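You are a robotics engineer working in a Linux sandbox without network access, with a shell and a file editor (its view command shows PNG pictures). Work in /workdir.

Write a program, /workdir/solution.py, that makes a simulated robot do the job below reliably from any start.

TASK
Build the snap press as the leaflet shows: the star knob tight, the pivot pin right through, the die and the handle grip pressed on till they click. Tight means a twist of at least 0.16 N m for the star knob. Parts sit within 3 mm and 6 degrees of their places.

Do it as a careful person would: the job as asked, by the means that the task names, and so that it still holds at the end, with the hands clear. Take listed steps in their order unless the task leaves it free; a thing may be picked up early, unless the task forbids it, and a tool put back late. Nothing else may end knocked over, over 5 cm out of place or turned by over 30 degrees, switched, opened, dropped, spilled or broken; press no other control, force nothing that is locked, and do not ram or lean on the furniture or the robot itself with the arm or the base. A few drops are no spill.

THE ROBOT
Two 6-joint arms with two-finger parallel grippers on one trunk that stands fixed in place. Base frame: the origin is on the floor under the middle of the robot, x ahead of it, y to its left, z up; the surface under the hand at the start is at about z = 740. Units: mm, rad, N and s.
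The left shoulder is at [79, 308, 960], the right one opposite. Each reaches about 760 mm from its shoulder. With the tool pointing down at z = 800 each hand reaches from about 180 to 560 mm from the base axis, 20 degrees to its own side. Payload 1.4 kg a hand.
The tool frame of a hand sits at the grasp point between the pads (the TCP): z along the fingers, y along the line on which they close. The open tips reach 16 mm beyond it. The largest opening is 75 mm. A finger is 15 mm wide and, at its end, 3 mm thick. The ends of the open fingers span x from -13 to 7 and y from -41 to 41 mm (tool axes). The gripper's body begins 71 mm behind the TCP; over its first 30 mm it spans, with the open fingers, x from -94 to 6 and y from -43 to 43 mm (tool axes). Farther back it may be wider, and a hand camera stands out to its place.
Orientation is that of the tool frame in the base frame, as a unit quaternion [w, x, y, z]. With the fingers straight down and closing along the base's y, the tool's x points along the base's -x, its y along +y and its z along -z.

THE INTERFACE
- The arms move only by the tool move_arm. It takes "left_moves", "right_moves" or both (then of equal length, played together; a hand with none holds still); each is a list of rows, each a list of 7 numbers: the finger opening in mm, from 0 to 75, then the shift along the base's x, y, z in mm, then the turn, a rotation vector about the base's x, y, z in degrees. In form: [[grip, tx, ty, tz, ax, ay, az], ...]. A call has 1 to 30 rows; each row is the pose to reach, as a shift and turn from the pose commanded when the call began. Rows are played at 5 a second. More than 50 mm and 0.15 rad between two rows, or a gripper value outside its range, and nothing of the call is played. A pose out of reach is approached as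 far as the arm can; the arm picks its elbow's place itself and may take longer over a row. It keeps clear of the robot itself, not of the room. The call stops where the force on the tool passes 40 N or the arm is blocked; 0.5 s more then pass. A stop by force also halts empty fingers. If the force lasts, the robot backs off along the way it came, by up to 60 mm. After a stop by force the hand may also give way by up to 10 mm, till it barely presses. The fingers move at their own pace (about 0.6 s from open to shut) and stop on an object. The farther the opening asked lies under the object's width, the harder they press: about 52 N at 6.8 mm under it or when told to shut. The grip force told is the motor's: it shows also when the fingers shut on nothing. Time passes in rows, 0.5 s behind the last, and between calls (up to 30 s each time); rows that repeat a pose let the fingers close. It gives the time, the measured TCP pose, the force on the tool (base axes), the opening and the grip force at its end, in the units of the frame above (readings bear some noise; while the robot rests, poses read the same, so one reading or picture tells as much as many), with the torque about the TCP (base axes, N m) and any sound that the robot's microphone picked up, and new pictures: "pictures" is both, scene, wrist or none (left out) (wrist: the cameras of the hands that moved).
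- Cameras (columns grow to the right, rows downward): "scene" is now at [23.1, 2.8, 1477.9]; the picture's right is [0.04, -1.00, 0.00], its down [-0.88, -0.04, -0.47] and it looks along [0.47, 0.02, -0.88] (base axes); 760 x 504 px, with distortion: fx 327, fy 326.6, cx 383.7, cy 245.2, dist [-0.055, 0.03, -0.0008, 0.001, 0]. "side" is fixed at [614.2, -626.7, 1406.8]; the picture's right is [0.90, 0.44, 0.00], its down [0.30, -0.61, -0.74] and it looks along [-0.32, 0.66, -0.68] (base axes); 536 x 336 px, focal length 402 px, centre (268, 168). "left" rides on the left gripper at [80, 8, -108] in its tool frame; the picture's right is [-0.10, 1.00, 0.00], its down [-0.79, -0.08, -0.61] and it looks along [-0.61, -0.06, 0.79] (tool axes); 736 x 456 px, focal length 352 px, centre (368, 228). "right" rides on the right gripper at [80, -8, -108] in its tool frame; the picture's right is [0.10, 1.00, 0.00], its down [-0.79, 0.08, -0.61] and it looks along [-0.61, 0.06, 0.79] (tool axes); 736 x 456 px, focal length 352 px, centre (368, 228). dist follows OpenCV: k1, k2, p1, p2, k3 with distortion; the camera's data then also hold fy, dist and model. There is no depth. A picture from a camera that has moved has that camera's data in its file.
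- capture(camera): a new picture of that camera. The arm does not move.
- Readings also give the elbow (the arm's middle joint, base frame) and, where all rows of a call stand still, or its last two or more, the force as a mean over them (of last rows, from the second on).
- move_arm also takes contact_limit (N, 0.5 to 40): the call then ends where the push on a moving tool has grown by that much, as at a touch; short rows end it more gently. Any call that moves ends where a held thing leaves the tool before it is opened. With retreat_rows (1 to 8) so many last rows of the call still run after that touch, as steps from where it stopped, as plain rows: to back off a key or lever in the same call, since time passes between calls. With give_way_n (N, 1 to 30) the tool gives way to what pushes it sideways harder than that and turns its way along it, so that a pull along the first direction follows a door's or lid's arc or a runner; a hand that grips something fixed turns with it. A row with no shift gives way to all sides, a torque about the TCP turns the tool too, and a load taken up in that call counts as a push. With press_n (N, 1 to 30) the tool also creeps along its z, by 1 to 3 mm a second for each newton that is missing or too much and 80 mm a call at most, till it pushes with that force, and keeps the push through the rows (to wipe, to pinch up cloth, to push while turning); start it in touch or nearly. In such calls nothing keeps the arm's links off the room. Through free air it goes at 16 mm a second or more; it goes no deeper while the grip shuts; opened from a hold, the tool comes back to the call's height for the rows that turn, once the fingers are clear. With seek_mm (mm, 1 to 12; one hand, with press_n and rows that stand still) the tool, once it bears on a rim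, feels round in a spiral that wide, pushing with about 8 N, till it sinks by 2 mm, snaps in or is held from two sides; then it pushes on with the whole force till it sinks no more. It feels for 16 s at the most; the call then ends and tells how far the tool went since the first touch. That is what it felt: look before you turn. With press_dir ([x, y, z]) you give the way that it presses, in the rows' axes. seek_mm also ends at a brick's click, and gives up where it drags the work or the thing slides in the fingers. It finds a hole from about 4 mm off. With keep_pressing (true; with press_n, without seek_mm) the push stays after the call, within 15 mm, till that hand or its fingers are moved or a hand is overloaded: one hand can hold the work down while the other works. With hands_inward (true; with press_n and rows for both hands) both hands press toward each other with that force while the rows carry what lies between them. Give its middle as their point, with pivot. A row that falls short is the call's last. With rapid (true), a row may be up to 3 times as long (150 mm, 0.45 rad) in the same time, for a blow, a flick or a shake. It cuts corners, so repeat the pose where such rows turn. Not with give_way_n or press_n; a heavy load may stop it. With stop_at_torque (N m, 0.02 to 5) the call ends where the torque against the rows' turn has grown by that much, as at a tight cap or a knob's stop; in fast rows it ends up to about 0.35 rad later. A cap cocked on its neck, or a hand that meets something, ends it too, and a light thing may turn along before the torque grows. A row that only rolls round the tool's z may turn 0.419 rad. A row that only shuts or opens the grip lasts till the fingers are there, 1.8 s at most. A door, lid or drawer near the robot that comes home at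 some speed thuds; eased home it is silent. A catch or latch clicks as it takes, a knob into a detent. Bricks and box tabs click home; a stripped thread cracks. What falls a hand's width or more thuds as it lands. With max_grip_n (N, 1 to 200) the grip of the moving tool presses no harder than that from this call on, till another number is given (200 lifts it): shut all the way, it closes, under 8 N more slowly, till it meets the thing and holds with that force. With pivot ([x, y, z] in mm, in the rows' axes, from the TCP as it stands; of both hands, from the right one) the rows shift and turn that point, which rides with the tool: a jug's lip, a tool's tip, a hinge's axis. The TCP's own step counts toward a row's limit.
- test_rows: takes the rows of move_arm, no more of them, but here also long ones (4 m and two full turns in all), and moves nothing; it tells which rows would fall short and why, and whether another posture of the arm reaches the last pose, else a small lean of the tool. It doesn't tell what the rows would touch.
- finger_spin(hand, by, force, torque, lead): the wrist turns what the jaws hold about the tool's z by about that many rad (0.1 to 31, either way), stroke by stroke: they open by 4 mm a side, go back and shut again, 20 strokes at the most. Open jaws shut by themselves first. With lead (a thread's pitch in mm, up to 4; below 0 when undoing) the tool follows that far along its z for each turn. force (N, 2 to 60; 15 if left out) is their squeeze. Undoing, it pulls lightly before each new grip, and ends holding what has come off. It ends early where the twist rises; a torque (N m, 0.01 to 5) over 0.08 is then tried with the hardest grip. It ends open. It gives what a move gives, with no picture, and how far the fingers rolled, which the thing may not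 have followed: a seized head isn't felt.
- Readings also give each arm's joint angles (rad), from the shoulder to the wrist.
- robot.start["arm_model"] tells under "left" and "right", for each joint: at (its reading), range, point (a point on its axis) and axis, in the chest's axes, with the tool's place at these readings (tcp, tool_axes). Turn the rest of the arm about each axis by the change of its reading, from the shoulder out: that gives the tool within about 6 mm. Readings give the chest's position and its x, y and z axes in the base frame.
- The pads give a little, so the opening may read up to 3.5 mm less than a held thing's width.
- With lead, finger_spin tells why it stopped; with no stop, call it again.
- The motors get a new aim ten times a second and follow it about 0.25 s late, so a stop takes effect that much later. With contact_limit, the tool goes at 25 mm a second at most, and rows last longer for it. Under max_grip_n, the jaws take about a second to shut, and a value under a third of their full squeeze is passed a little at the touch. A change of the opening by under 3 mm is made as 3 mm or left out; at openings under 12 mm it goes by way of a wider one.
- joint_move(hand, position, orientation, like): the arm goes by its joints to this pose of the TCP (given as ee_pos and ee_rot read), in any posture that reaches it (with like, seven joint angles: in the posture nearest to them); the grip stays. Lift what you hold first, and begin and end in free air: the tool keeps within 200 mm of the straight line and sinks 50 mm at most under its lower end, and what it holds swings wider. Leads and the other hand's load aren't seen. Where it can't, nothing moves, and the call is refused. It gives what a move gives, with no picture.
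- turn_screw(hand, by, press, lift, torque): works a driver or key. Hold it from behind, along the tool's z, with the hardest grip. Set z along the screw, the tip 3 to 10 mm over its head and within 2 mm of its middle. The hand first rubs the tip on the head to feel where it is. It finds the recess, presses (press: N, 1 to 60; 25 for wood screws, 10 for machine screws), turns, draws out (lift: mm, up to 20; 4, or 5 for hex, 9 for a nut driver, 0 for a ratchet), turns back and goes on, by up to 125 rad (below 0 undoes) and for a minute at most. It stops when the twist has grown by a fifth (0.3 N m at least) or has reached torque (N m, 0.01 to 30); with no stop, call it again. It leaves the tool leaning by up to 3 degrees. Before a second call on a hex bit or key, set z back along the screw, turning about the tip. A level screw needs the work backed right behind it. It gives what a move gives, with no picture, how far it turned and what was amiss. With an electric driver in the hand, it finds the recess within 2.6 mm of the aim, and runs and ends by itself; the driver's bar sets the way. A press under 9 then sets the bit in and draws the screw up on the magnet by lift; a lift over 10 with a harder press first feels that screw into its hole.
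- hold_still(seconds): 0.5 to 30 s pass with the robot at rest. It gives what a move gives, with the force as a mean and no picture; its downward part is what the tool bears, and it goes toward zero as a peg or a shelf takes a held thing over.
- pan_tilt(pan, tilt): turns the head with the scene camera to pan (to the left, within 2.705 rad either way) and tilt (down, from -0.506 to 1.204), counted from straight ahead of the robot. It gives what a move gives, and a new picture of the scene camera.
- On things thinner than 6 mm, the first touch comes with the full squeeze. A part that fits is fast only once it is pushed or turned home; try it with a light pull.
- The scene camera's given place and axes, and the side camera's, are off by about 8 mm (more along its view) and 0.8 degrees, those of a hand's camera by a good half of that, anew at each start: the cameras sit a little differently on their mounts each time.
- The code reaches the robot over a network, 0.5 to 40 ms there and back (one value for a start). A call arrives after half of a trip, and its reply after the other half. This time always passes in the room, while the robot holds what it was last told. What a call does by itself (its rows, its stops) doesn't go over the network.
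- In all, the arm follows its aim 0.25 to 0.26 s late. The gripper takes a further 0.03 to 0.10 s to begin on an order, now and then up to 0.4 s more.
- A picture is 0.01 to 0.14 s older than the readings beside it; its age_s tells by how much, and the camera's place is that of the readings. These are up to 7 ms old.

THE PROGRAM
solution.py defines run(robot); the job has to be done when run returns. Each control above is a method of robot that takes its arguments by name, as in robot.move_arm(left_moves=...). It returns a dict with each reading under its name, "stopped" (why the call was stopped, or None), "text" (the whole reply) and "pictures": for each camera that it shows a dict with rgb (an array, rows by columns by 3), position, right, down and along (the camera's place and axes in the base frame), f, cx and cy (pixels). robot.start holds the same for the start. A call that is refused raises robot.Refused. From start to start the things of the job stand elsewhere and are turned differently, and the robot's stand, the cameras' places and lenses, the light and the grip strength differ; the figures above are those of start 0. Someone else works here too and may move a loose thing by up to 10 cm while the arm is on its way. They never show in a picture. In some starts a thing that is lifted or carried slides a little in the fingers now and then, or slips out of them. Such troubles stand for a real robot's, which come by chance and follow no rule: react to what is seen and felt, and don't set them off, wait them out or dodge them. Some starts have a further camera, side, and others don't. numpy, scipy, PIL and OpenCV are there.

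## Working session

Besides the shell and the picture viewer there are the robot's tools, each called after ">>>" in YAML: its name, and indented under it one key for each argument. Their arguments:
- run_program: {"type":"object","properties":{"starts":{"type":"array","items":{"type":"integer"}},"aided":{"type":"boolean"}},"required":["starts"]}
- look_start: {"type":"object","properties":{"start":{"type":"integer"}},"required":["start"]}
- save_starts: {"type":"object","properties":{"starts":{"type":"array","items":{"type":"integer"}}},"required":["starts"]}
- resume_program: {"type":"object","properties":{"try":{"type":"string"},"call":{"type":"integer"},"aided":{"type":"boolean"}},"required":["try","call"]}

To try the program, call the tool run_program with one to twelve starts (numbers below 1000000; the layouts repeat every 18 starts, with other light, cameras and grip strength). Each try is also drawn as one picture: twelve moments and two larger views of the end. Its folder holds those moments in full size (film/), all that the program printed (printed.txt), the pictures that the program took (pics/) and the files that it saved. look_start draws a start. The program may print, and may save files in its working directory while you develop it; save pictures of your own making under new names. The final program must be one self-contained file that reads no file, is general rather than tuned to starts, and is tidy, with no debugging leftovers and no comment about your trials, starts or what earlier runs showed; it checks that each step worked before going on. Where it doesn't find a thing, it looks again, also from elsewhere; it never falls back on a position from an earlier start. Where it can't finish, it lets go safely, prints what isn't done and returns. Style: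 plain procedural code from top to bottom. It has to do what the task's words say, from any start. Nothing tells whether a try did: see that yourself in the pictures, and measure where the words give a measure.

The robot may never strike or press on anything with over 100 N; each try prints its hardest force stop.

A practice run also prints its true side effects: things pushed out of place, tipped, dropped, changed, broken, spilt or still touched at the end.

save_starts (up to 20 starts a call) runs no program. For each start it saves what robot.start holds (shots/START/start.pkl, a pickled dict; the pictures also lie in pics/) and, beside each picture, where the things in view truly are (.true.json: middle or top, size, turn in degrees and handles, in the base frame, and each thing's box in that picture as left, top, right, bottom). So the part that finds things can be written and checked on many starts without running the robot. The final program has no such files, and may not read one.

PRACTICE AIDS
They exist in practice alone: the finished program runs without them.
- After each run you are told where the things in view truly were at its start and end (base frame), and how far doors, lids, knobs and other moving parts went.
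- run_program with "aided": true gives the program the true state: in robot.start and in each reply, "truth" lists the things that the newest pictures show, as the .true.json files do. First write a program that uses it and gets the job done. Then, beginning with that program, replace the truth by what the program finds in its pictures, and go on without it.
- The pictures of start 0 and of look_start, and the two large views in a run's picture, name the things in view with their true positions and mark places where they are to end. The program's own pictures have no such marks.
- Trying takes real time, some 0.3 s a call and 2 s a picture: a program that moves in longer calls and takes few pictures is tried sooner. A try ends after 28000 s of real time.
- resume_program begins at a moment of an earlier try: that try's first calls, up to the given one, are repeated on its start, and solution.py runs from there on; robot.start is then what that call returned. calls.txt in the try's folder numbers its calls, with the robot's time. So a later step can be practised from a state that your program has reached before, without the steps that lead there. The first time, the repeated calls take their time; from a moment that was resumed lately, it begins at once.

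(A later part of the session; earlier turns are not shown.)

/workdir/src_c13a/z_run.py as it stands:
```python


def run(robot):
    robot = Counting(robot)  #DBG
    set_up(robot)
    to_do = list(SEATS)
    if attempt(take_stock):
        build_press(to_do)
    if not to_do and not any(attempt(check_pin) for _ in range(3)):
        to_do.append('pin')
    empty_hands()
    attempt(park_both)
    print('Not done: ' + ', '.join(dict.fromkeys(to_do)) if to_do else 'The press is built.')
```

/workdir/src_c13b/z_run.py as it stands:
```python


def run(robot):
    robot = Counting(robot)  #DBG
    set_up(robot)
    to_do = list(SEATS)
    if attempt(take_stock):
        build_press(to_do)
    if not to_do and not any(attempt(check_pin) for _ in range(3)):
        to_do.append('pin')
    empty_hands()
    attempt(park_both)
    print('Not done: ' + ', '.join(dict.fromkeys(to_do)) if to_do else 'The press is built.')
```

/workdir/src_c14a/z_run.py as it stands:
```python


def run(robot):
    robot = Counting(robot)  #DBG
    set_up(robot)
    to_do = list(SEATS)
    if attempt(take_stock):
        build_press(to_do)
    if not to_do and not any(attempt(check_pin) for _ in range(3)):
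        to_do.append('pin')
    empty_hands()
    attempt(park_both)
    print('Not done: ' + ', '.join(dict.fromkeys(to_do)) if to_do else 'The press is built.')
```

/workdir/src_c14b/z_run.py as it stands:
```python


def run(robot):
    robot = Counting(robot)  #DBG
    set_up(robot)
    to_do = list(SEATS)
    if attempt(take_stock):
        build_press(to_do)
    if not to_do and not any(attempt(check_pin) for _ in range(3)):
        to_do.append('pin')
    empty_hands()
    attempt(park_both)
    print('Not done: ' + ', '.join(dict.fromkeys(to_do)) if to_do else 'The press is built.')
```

```bash
cd /workdir && cat build.sh && wc -l src/* && ls && grep -c '#DBG' src/*.py
```

```text
#!/bin/bash
cat src/[a-y]_*.py ${1:-src/z_run.py} > solution.py
   138 src/a_poses.py
   214 src/b_shapes.py
   182 src/c_vision.py
   115 src/d_arm.py
   145 src/e_plan.py
   205 src/f_move.py
   127 src/g_calib.py
   214 src/h_find.py
   339 src/i_parts.py
   182 src/j_grasp.py
   154 src/k_hold.py
    76 src/k_room.py
   345 src/l_insert.py
    65 src/m_knob.py
   169 src/x_job.py
    56 src/y_debug.py
    13 src/z_run.py
  2739 total
body.py
build.sh
dbg.py
dev.py
e.py
ed.py
f_base.py
f_crad.py
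f_fing.py
f_head.py
f_kin.py
f_kin2.py
f_kin3.py
f_leaf.py
f_press.py
f_small.py
kin.py
lib0.py
mont.py
n.sh
o0.txt
o0_old.txt
o1.txt
o1_old.txt
p0.txt
p1.txt
pics
runs
s.sh
sf.py
shapefit.py
shots
solution.py
src
src_c10a
src_c11a
src_c12a
src_c13a
src_c13b
src_c14a
src_c14b
src_c4
src_c8
src_c9
start0
states
summ.py
t1.py
t10.py
t11.py
t12.py
t13.py
t14.py
t15.py
t16.py
t17.py
t18.py
t19.py
t2.py
t20.py
t21.py
t22.py
t23.py
t24.py
t25.py
t26.py
t27.py
t28.py
t29.py
t3.py
t30.py
t31.py
t32.py
t33.py
t34.py
t35.py
t36.py
t37.py
t38.py
t39.py
t4.py
t40.py
t41.py
t42.py
t43.py
t44.py
t45.py
t46.py
t47.py
t48.py
t49.py
t5.py
t50.py
t51.py
t52.py
t53.py
t54.py
t55.py
t56.py
t57.py
t58.py
t59.py
t6.py
t60.py
t61.py
t62.py
t63.py
t64.py
t65.py
t66.py
t67.py
t68.py
t69.py
t7.py
t70.py
t71.py
t72.py
t73.py
t74.py
t75.py
t76.py
t77.py
t8.py
t9.py
tr.py
v
vcore.py
vk.py
vm.py
vz.py
src/a_poses.py:0
src/b_shapes.py:0
src/c_vision.py:0
src/d_arm.py:0
src/e_plan.py:0
src/f_move.py:4
src/g_calib.py:2
src/h_find.py:2
src/i_parts.py:6
src/j_grasp.py:1
src/k_hold.py:8
src/k_room.py:1
src/l_insert.py:11
src/m_knob.py:3
src/x_job.py:4
src/y_debug.py:54
src/z_run.py:1
```

```bash
cd /workdir && cat src/a_poses.py src/b_shapes.py src/c_vision.py
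```

```text
"""Builds the snap press with two arms and their hand cameras.

Order of work: find the press, calibrate each arm against it, survey the table,
then fit die, head, knob, spring, ram, lever, pin and grip, checking each one.
Poses are 4 x 4 matrices in mm. The work frame belongs to the press: its origin
lies on the board under the base, z points up and y from the column to the anvil.
"""
import functools
import math

import cv2
import numpy as np
from scipy.sparse.csgraph import dijkstra
from scipy.spatial import ConvexHull
from scipy.spatial.transform import Rotation

DEG = math.pi / 180
UP = np.array([0., 0., 1.])
rng = np.random.default_rng(0)
state = {}


# ------------------------------------------------------------------ poses

def pose(R=None, p=(0, 0, 0)):
    T = np.eye(4)
    if R is not None:
        T[:3, :3] = R
    T[:3, 3] = p
    return T


def shift(x, y, z):
    return pose(None, (x, y, z))


def spin(axis, angle):
    """Turns about x, y or z (axis 0, 1 or 2), one for each angle given."""
    angle = np.asarray(angle, float)
    T = np.tile(np.eye(4), angle.shape + (1, 1))
    i, j = (axis + 1) % 3, (axis + 2) % 3
    T[..., i, i] = T[..., j, j] = np.cos(angle)
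    T[..., j, i] = np.sin(angle)
    T[..., i, j] = -np.sin(angle)
    return T


def rx(degrees):
    return spin(0, np.radians(degrees))


def ry(degrees):
    return spin(1, np.radians(degrees))


def rz(degrees):
    return spin(2, np.radians(degrees))


def rotation(vector):
    return cv2.Rodrigues(np.asarray(vector, float).reshape(3))[0]


def rotvec(R):
    return Rotation.from_matrix(R).as_rotvec()


def inv(T):
    out = np.zeros_like(T)
    out[..., :3, :3] = np.swapaxes(T[..., :3, :3], -1, -2)
    out[..., :3, 3] = -(out[..., :3, :3] @ T[..., :3, 3:])[..., 0]
    out[..., 3, 3] = 1
    return out


def apply(T, X):
    return np.asarray(X, float) @ T[:3, :3].T + T[:3, 3]


def placed(poses, points):
    """Points carried by each of several poses."""
    return points @ np.swapaxes(poses[..., :3, :3], -1, -2) + poses[..., None, :3, 3]


def step(d):
    """The pose of a six-vector: a shift and a rotation vector."""
    return pose(rotation(d[3:]), d[:3])


def gap(A, B):
    """The six-vector that leads from pose A to pose B, in A's axes."""
    D = inv(A) @ B
    return np.r_[D[:3, 3], rotvec(D[:3, :3])]


def adjoint(T):
    """Carries a small step made in frame T over to the frame in which T is given."""
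    A = np.zeros((6, 6))
    A[:3, :3] = A[3:, 3:] = T[:3, :3]
    A[:3, 3:] = np.cross(T[:3, 3], T[:3, :3].T).T
    return A


def spread(mm, degrees):
    """A pose covariance from standard deviations, one or three of each kind."""
    return np.diag(np.r_[np.broadcast_to(mm, 3), np.radians(np.broadcast_to(degrees, 3))] ** 2)


def norm(v):
    return np.linalg.norm(v, axis=-1)


def unit(v):
    v = np.asarray(v, float)
    return v / np.maximum(norm(v), 1e-9)[..., None]


def angle_between(a, b):
    return np.degrees(np.arccos(np.clip(np.sum(unit(a) * unit(b), -1), -1, 1)))


def swing(a, b):
    """The shortest turn that takes direction a to direction b."""
    return pose(rotation(unit(np.cross(a, b)) * angle_between(a, b) * DEG))


def about(point, turn):
    """A turn made about a point."""
    return pose(None, point) @ turn @ pose(None, -np.asarray(point, float))


def ramp(x, low, high):
    return np.clip((x - low) / (high - low), 0, 1)


def grid(*axes):
    """Every combination of the given values, as one flat array for each axis."""
    return [a.ravel() for a in np.meshgrid(*axes, indexing='ij')]


# ------------------------------------------------------------------ shapes of the things

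PAINTS = ['any', 'green', 'steel', 'brass', 'black', 'red', 'board', 'wood', 'hole', 'finger', 'paper', 'coil', 'none']
SMOOTH, CREASE, DRAWN = range(3)


def ring(r, z, x=0, y=0, n=24):
    a = np.arange(n) * 2 * np.pi / n
    r = r * (1 + (1 - math.cos(math.pi / n)) * 2 / 3)
    return np.c_[x + r * np.cos(a), y + r * np.sin(a), np.full(n, float(z))]


def lathe(profile, x=0, y=0):
    return np.vstack([ring(r, z, x, y) for r, z in profile])


def oblong(x0, x1, y0, y1, z, r=0):
    corners = np.array([[x1 - r, y1 - r], [x0 + r, y1 - r], [x0 + r, y0 + r], [x1 - r, y0 + r]], float)
    a = np.radians(np.arange(4)[:, None] * 90 + ([0, 30, 60, 90] if r else [0]))
    xy = (corners[:, None] + r * np.stack([np.cos(a), np.sin(a)], -1)).reshape(-1, 2)
    return np.c_[xy, np.full(len(xy), float(z))]


def slab(x0, x1, y0, y1, z0, z1, r=0, top=0, foot=0):
    """A block with upright edges of radius r, and rounded at its top and foot."""
    def layer(inset, z):
        return oblong(x0 + inset, x1 - inset, y0 + inset, y1 - inset, z, max(r - inset, .2) if r else 0)
    low = [layer(foot, z0), layer(.3 * foot, z0 + .3 * foot), layer(0, z0 + foot)] if foot else [layer(0, z0)]
    high = [layer(0, z1 - top), layer(.3 * top, z1 - .3 * top), layer(top, z1)] if top else [layer(0, z1)]
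    return np.vstack(low + high)


def solid(points, paint, creases=False):
    """A convex body; only its outline is looked for unless its creases show, too."""
    return dict(V=np.asarray(points, float), paint=paint, creases=creases)


def loop(points, normal, paint):
    """A closed line drawn on a face, with the given paint inside it."""
    return dict(V=np.asarray(points, float), paint=paint, normal=np.asarray(normal, float))


def loop_edges(item):
    P, normal = item['V'], item['normal']
    ends = np.c_[np.arange(len(P)), np.roll(np.arange(len(P)), -1)]
    outward = unit(np.cross(P[ends[:, 1]] - P, normal))
    outward *= np.sign(np.sum(outward * (P - P.mean(0))))
    return ends, np.stack([np.tile(normal, (len(P), 1)), outward], 1), np.full(len(P), DRAWN)


def hull_edges(hull, creases):
    normals = hull.equations[:, :3]
    face, corner = np.nonzero(hull.neighbors > np.arange(len(normals))[:, None])
    pair = np.stack([normals[face], normals[hull.neighbors[face, corner]]], 1)
    cosine = np.sum(pair[:, 0] * pair[:, 1], 1)
    ends = np.c_[hull.simplices[face, (corner + 1) % 3], hull.simplices[face, (corner + 2) % 3]]
    real = cosine < .99995
    return ends[real], pair[real], np.where((cosine[real] < .8) & creases, CREASE, SMOOTH)


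def body(hull, paint):
    """What is needed of a convex solid for hiding and for bumping: planes and a rounded box."""
    P = hull.points[hull.vertices]
    middle, half = (P.max(0) + P.min(0)) / 2, np.ptp(P, axis=0) / 2
    orders = np.array([[0, 1, 2], [1, 2, 0], [2, 0, 1]])
    corners = (half[orders[:, :2]].sum(1) - np.abs(P - middle)[:, orders[:, :2]].sum(2).max(0)) / (2 - math.sqrt(2))
    order = orders[corners.argmax()]
    return dict(V=P, planes=np.unique(hull.equations.round(4), axis=0), paint=paint, middle=middle, order=order,
                radius=norm(P - middle).max(), half=half[order], corner=min(corners.max(), *half[order[:2]]))


def build(*items):
    """A model: the edges of solids and loops, the solids themselves, and points all over them."""
    edges, solids, skin, first = [], [], [], 0
    for item in items:
        paint = PAINTS.index(item['paint'])
        if 'normal' in item:
            (ends, normals, kind), owner = loop_edges(item), -1
        else:
            hull = ConvexHull(item['V'])
            (ends, normals, kind), owner = hull_edges(hull, item['creases']), len(solids)
            solids.append(body(hull, paint))
            skin += [item['V'][ends[:, 0]] * t + item['V'][ends[:, 1]] * (1 - t) for t in np.linspace(0, 1, 12)]
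        edges.append((item['V'], ends + first, normals, kind, np.full(len(ends), owner), np.full(len(ends), paint)))
        first += len(item['V'])
    model = dict(zip(('V', 'ends', 'normals', 'kind', 'owner', 'paint'), map(np.concatenate, zip(*edges))))
    skin = np.vstack(skin)
    model['skin'] = skin[np.unique((skin / 11).round(), axis=0, return_index=True)[1]]
    model['solids'] = solids
    model['middle'] = (model['V'].max(0) + model['V'].min(0)) / 2
    return model


ACROSS = ry(90) @ rz(90)      # takes x, y, z to y, z, x
LENGTHWISE = rx(-90)          # takes z to y
BOARD = (-190, 90, -330, 330)
PLATE = (-42, 42, -100, 105)
TABLE_Z, PLATE_Z = -9, 16.2


def base_items(T=np.eye(4)):
    """The base of the press, standing upright at pose T."""
    post = np.vstack([oblong(-w, w, -60 - w, w - 60, z) for w, z in ((11, 85), (11, 110), (9.15, 113.2))])
    items = [solid(slab(*PLATE, 0, PLATE_Z, 13.7, 3.8, 3.2), 'green'),
             solid(slab(-19, 19, -79, -41, 12, 85, 3.8, 3.6), 'green'),
             solid(post, 'steel', True),
             solid(lathe([(3.9, 113.2), (3.9, 128.5), (2.6, 130)], 0, -60), 'steel'),
             solid(lathe([(17, PLATE_Z), (17, 29.3)], 0, 40), 'steel', True),
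             loop(ring(5.9, 29.3, 0, 40), UP, 'hole'),
             loop(apply(ACROSS, oblong(-75.2, -44.8, 45.3, 64, -19)), -T[:3, 0], 'any')]
    return [dict(item, V=apply(T, item['V'])) for item in items]


def board_items():
    """The board that the press stands on, with its holders and cradles."""
    rim = oblong(*BOARD, 0)
    rim = np.vstack([np.linspace(rim[k], rim[(k + 1) % 4], 12, endpoint=False) for k in range(4)])
    blocks = [(13.4, 46.6, 183.4, 216.6, 0, 30), (-144.6, -115.4, 255.4, 284.6, 0, 16), (-65, -35, 185, 255, 0, 12),
              (-65.5, -44.5, -285, -245, 0, 14), (-61.5, -48.5, -295, -235, 0, 8),
              (-141.8, -118.2, -287.3, -272.7, 0, 16), (-158.5, -147.5, -284, -276, 0, 10.5)]
    return [loop(rim, UP, 'board'), *[solid(slab(*size), 'wood') for size in blocks],
            loop(oblong(21.2, 38.8, 191.2, 208.8, 30), UP, 'hole'),
            loop(oblong(-136.8, -123.2, 263.2, 276.8, 16), UP, 'hole')]


def head_model():
    items = [solid(slab(-19, 19, -22, 120, 0, 30, 6.4, 1.2), 'green'),
             solid(slab(-7.7, 7.7, 48, 76, 28, 61), 'green', True),
             solid(lathe([(10.4, 30), (10.4, 34)], 0, 100), 'steel'),
             loop(ring(8.4, 34, 0, 100), UP, 'hole'),
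             loop(ring(8.4, 0, 0, 100), -UP, 'hole'),
             loop(oblong(-11.4, 11.4, -11.4, 11.4, 30), UP, 'hole'),
             loop(oblong(-11.4, 11.4, -11.4, 11.4, 0), -UP, 'hole')]
    for s in (-1, 1):
        items += [solid(slab(*sorted((6.75 * s, 15 * s)), 48, 76, 28, 87, 1.5, 1.2), 'green'),
                  loop(apply(ACROSS, ring(4.1, 15 * s, 62, 73)), (s, 0, 0), 'hole'),
                  loop(apply(ACROSS, ring(4.1, 6.75 * s, 62, 73)), (-s, 0, 0), 'hole')]
    return build(*items)


def knob_model():
    a = np.radians((np.arange(6)[:, None] * 60 + [-7, 7]).ravel())
    lobes = [np.c_[r * np.cos(a), r * np.sin(a), np.full(12, z)] for r, z in ((16, 6), (17, 8), (17, 20), (15.6, 23))]
    return build(solid(np.vstack(lobes), 'black'), solid(lathe([(13.2, 0), (13.2, 6)]), 'steel'),
                 loop(ring(7, 23), UP, 'any'), loop(ring(4, 23), UP, 'hole'), loop(ring(4, 0), -UP, 'hole'))


def lever_model():
    return build(
        solid(apply(ACROSS, slab(-13.6, 58.5, -12, 12, -5.7, 5.7, 4)), 'black'),
        solid(apply(LENGTHWISE, lathe([(5.4, 58.5), (5.4, 70.6)])), 'steel'),
        solid(apply(LENGTHWISE, lathe([(9, 70.6), (9, 75.6)])), 'steel'),
        solid(apply(LENGTHWISE, lathe([(5.45, 75.6), (5.45, 116.4), (3.7, 120.4)])), 'steel'),
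        *[loop(apply(ACROSS, ring(4.15, 5.7 * s)), (s, 0, 0), 'any') for s in (-1, 1)])


def turned_model(paint, *profiles, loops=()):
    return build(*[solid(lathe(profile), paint) for profile in profiles], *loops)


# A finger in sections: z, front and back x, and outer and inner y beyond the pad's face.
FINGER = np.array([[13.8, 5, -5.5, 2.3, 0], [5, 4.4, -14, 4.8, 0], [-6, 4, -24, 6.6, 0], [-20, 5, -36, 10.5, 1],
                   [-38, 5, -55, 18.2, 2.7], [-52, 4, -90, 25, 3]])


@functools.lru_cache(None)
def fingers(opening):
    items = [solid(slab(-94, 4, -70, 70, -110, -62), 'none')]
    for s in (-1, 1):
        cuts = [[[front, inner, z], [front, outer, z], [back, inner + min(3, .8 * outer), z], [back, inner, z]]
                for z, front, back, outer, inner in FINGER]
        cuts = (np.array(cuts) + [0, opening / 2, 0]) * [1, s, 1]
        items += [solid(np.vstack(cuts[k:k + 2]), 'finger') for k in range(len(cuts) - 1)]
    return build(*items)


# Each part goes on along its own -z.
MODELS = {
    'base': build(*base_items()),
    'board': build(*board_items()),
    'press': build(*base_items(), *board_items()),
    'leaflet': build(solid(slab(1, 170, -210, 210, 0, 304), 'none'),
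                     loop(apply(ACROSS, oblong(-210, 210, 0, 304, 0)), (-1, 0, 0), 'paper')),
    'die': turned_model('brass', [(2.8, 0), (5.6, 4.4), (5.6, 11)], [(11, 11), (11, 23), (10, 24)]),
    'head': head_model(),
    'knob': knob_model(),
    'spring': turned_model('coil', [(13, 0), (14, 1.2), (14, 18.8), (13, 20)]),
    'ram': turned_model('steel', [(5.8, 0), (8.1, 4.5), (8.1, 80)], [(14.5, 80), (14.5, 89), (13.5, 90)]),
    'lever': lever_model(),
    'pin': turned_model('brass', [(1.8, 0), (3.7, 3.5), (3.7, 36.5)], [(7.5, 36.5), (7.5, 49.2), (6.7, 50)]),
    'grip': turned_model('red', [(11.2, 0), (12.1, 1), (12.1, 5), (11.5, 11)],
                         [(11.5, 11), (12.1, 50), (12.1, 65), (11.7, 86), (10.9, 93.5), (7.6, 99.6)],
                         loops=[loop(ring(6.8, 0), -UP, 'hole')]),
}
# Where the weight of each part acts, and its mass in kg.
LOADS = {'die': (0, 0, 15, .04), 'head': (0, 53, 24, .42), 'knob': (0, 0, 12, .03), 'spring': (0, 0, 10, .02),
         'ram': (0, 0, 52, .15), 'lever': (0, 40, 0, .17), 'pin': (0, 0, 33, .03), 'grip': (0, 0, 52, .03)}
NO_LOAD = np.zeros(4)

# A part's main paint, whether it is round about its z, how it can rest, and where its cradle holds it.
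PARTS = {
    'head': dict(paint='green', round=False, rests=[ry(0), ry(90), ry(-90)]),
    'grip': dict(paint='red', round=True, rests=[ry(90), ry(0)], cradle=shift(-50, 170, 17) @ LENGTHWISE),
    'lever': dict(paint='black', round=False, rests=[rx(2.5) @ ry(90), rx(2.5) @ ry(-90), ry(0)], cradle=shift(-55, -290.5, 20)),
    'pin': dict(paint='brass', round=True, rests=[ry(83.5), ry(180)], cradle=shift(-110, -280, 17.5) @ ry(-90)),
    'die': dict(paint='brass', round=True, rests=[ry(0), ry(56), ry(90), ry(180)], cradle=shift(-130, 270, 5)),
    'ram': dict(paint='steel', round=True, rests=[ry(0), ry(85.2), ry(180)], cradle=shift(30, 200, 0)),
    'spring': dict(paint='coil', round=True, rests=[ry(0), ry(90)]),
    'knob': dict(paint='black', round=True, rests=[ry(0), rz(30), ry(90), ry(90) @ rz(30), ry(180)]),
}
SQUAT = ('die', 'knob', 'spring')      # parts whose outline changes little when they tip over
POINTED = ('die', 'ram', 'pin')        # parts that are not to be stood on their lower end


# ------------------------------------------------------------------ pictures

def paint_score(colours, paint):
    """How well colours suit a paint, from 0 to 1."""
    r, g, b = colours[..., 0], colours[..., 1], colours[..., 2]
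    top = np.maximum(np.maximum(r, g), b) + 8
    if paint == 'green':
        return ramp((g - np.maximum(r, b * 1.04)) / top, .03, .13) * ramp((g - r) / top, .1, .25)
    if paint == 'red':
        return ramp((r - np.maximum(g, b)) / top, .3, .5) * ramp((g - b) / top, .2, .1)
    if paint == 'brass':
        return ramp((np.minimum(g, r) - b) / top, .25, .42) * ramp((r - g) / top, -.1, 0)
    if paint == 'wood':
        return ramp((r - b) / top, .1, .2) * ramp((r - g) / top, .3, .2)
    if paint == 'board':
        return ramp((b - r) / top, -.12, 0) * ramp((g - b) / top, .2, .1)
    if paint in ('steel', 'coil', 'black', 'finger', 'paper'):
        return ramp((top - 8 - np.minimum(np.minimum(r, g), b)) / (top + 15), .42, .25)
    return np.ones_like(r)


def project(view, X):
    """Pixels of points given in the camera's frame."""
    return X[..., :2] / np.maximum(X[..., 2:], 1e-3) * view['f'] + view['centre']


def in_picture(view, X, border=4):
    uv = project(view, X)
    return (X[..., 2] > 25) & np.all((uv > border) & (uv < np.array(view['rgb'].shape[1::-1]) - 1 - border), -1)


def ray_entry(solid_, eye, rays):
    """At what multiple of their length rays enter a solid; infinite where they miss it."""
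    entry = np.full(len(rays), np.inf)
    middle = solid_['middle'] - eye
    near = np.nonzero(middle @ middle - (rays @ middle) ** 2 / np.sum(rays * rays, 1) < solid_['radius'] ** 2)[0]
    if len(near):
        planes = solid_['planes']
        slope = rays[near] @ planes[:, :3].T + 1e-12
        t = -(planes[:, :3] @ eye + planes[:, 3]) / slope
        first, last = np.where(slope < 0, t, -np.inf).max(1), np.where(slope > 0, t, np.inf).min(1)
        entry[near] = np.where((first < last) & (last > 0), first, np.inf)
    return entry


def outline(view, model, T, others=(), spacing=4.):
    """Points on the visible edges of a model at pose T in the camera's frame, with their normals."""
    V, ends, kind = model['V'], model['ends'], model['kind']
    facing = np.einsum('ekj,ej->ek', model['normals'], unit(inv(T)[:3, 3] - V[ends[:, 0]]))
    rim = (facing[:, 0] * facing[:, 1] < 0) & (kind != DRAWN)
    shown = rim | (kind == CREASE) & (facing.min(1) > .12) | (kind == DRAWN) & (facing[:, 0] > .2)
    shown = np.nonzero(shown & (model['paint'] != PAINTS.index('none')))[0]
    A, B = apply(T, V[ends[shown, 0]]), apply(T, V[ends[shown, 1]])
    length = norm(np.cross(B - A, unit(A + B))) * view['f'] / np.maximum((A[:, 2] + B[:, 2]) / 2, 60)
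    run_up = np.cumsum(length)
    stations = np.arange(spacing / 2, length.sum(), spacing)
    k = np.minimum(np.searchsorted(run_up, stations), len(length) - 1)
    X = B[k] - (B - A)[k] * ((run_up[k] - stations) / length[k])[:, None]
    inside = in_picture(view, X)
    edge, along, X = shown[k][inside], (B - A)[k][inside], X[inside]

    def flat(direction):
        return (direction - X * direction[:, 2:] / X[:, 2:])[:, :2]
    normal = unit(flat(along))[:, ::-1] * [1, -1]
    outward = np.where(kind[edge, None] == DRAWN, model['normals'][edge, 1], model['normals'][edge].sum(1))
    normal *= np.where(np.sum(normal * flat(outward @ T[:3, :3].T), 1) < 0, -1, 1)[:, None]

    # One ray just inside each edge tells if it is hidden, one just outside what lies behind it.
    n, aside = len(X), np.c_[normal, np.zeros(len(X))] * X[:, 2:] / view['f']
    rays = np.vstack([X - .3 * aside, X + 1.5 * aside])
    clear = 1 - .8 / norm(X) - .004 * (kind[edge] == DRAWN)
    seen, behind, depth = np.ones(n, bool), np.zeros(n, int), np.full(n, np.inf)
    for j, (other, place) in enumerate([(model, T)] + list(others)):
        eye, local = inv(place)[:3, 3], rays @ place[:3, :3]
        for number, solid_ in enumerate(other['solids']):
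            entry = ray_entry(solid_, eye, local)
            if j == 0:
                entry[np.tile(model['owner'][edge] == number, 2)] = np.inf
            seen &= (entry[:n] > clear) & (entry[n:] > .96)
            behind[entry[n:] < depth] = solid_['paint']
            depth = np.minimum(depth, entry[n:])
    paint = model['paint'][edge]
    faint = (kind[edge] != DRAWN) & (~rim[edge] | (behind == paint))
    seen &= ~(faint & rim[edge] & (depth < 1.012))
    points = dict(X=apply(inv(T), X), uv=project(view, X), normal=normal, paint=paint, faint=faint, edge=edge)
    return {key: value[seen] for key, value in points.items()}


def edge_gate(paint, inner, outer):
    """How well the colours on the two sides of an edge suit a thing of this paint."""
    within, beyond = paint_score(inner, paint), paint_score(outer, paint)
    darker = ramp((outer.mean(-1) - inner.mean(-1)) / (outer.mean(-1) + 10), -.05, .25)
    if paint in ('green', 'red', 'brass', 'board', 'wood', 'paper'):
        return within * (1 - .9 * beyond)
    if paint in ('black', 'finger'):
        return within * np.maximum(.3 + .7 * darker, 1 - beyond)
    return darker if paint == 'hole' else within


def find_edges(view, points, reach):
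    """The best edges along each point's normal: their offsets in pixels, and their weights."""
    s, normal = np.arange(-reach - 4, reach + 4.01, .5), points['normal']
    image, colour = view['rgb'].astype(np.float32), 0
    for k in (-1, 0, 1):
        P = (points['uv'] + k * normal[:, ::-1] * [-1, 1])[:, None] + normal[:, None] * s[:, None]
        colour = colour + cv2.remap(image, P.astype(np.float32), None, cv2.INTER_LINEAR, borderMode=cv2.BORDER_REPLICATE) / 3
    change = colour[:, 3:] - colour[:, :-3]
    grey = change.mean(2)
    slope = np.sqrt(grey ** 2 + 3 * np.mean((change - grey[..., None]) ** 2, 2))
    s, colour = (s[3:] + s[:-3]) / 2, (colour[:, 1:-2] + colour[:, 2:-1]) / 2
    before, peak, after = slope[:, 4:-6], slope[:, 5:-5], slope[:, 6:-4]
    offset = s[5:-5] + .25 * np.clip((after - before) / np.maximum(2 * peak - before - after, 1e-6), -1, 1)
    inner, outer = colour[:, :-10], colour[:, 10:]
    contrast = peak / (12 + .12 * np.maximum(inner.mean(2), outer.mean(2)))
    weight = contrast ** 2 / (contrast ** 2 + .25) * ((peak >= before) & (peak > after))
    weight *= ramp(peak / (cv2.dilate(slope, np.ones((1, 13), np.uint8))[:, 5:-5] + 1e-3), .1, .6)
    for paint in np.unique(points['paint']):
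        i, name = points['paint'] == paint, PAINTS[paint]
        weight[i] *= np.where(points['faint'][i, None], .4 * paint_score(inner[i], name) * paint_score(outer[i], name),
                              .03 + .97 * edge_gate(name, inner[i], outer[i]))
    best = np.argsort(-weight, 1)[:, :5]
    return np.take_along_axis(offset, best, 1), np.take_along_axis(weight, best, 1)


def pull(view, points, edges, T, blur):
    """How the edges found pull on a model at pose T: normal equations for a step, and their support."""
    X, (offset, weight) = apply(T, points['X']), edges
    moved = np.sum((project(view, X) - points['uv']) * points['normal'], 1)
    near = weight * np.exp(-.5 * ((offset - moved[:, None]) / blur) ** 2)
    total = near.sum(1)
    miss = (near * offset).sum(1) / np.maximum(total, 1e-9) - moved
    trust = total / (total + .25) / (blur ** 2 + 1)
    by_shift = np.c_[points['normal'], -np.sum(points['normal'] * X[:, :2], 1) / X[:, 2]] * view['f'] / X[:, 2:]
    by_shift = by_shift @ T[:3, :3]
    J = np.c_[by_shift, np.cross(points['X'], by_shift)]
    return J.T @ (J * trust[:, None]), J.T @ (trust * miss), near.max(1)[~points['faint']]


WIDE = ((20, (10, 7, 5)), (10, (4, 3, 2)), (5, (2, 1.2, 1)))
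NEAR = ((8, (4, 3, 2)), (5, (2, 1.2, 1)))
FINE = ((4, (1.5, 1)),)


def shot(view, camera, slack, others=()):
    """A picture for fitting: its camera's pose, that pose's covariance, and what else stands in it."""
    return dict(view=view, look=inv(camera), slack=slack, others=[(m, inv(camera) @ T) for m, T in others])


def fit(model, T, doubt, shots, rounds=NEAR, prior=None):
    """Lays a model onto the edges in several pictures, from pose T.

    The pose is known beforehand as prior, with covariance doubt. Gives the pose, its covariance,
    the share of its outline that lies on edges, and what each picture says by itself.
    """
    prior, known = T if prior is None else prior, np.linalg.inv(doubt)
    each = [dict(shot=s, T=s['look'] @ T, H=np.zeros((6, 6)), g=np.zeros(6), support=np.zeros(0)) for s in shots]
    H = known
    for reach, blurs in rounds:
        live = []
        for e in each:
            e['points'] = outline(e['shot']['view'], model, e['T'], e['shot']['others'])
            if len(e['points']['X']) >= 6:
                e['edges'] = find_edges(e['shot']['view'], e['points'], reach)
                live.append(e)
        for blur in np.repeat(blurs, 3):
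            H, g = known, -known @ gap(prior, T)
            for e in live:
                e['H'], e['g'], e['support'] = pull(e['shot']['view'], e['points'], e['edges'], e['T'], blur)
                e['g'] = e['g'] + e['H'] @ gap(e['shot']['look'] @ T, e['T'])
                carry = adjoint(inv(e['T']))
                e['slack'] = carry @ e['shot']['slack'] @ carry.T
                e['share'] = np.linalg.inv(np.eye(6) + e['H'] @ e['slack'])
                H, g = H + e['share'] @ e['H'], g + e['share'] @ e['g']
            move = np.linalg.solve(H, g)
            T = T @ step(move)
            for e in live:
                e['g'] = e['g'] - e['H'] @ move
                e['T'] = e['shot']['look'] @ T @ step(e['slack'] @ e['share'] @ e['g'])
    support = np.concatenate([e['support'] for e in each] + [np.zeros(0)])
    return dict(T=T, doubt=np.linalg.inv(H), score=support.sum() / (len(support) + 4), count=len(support), each=each)
```

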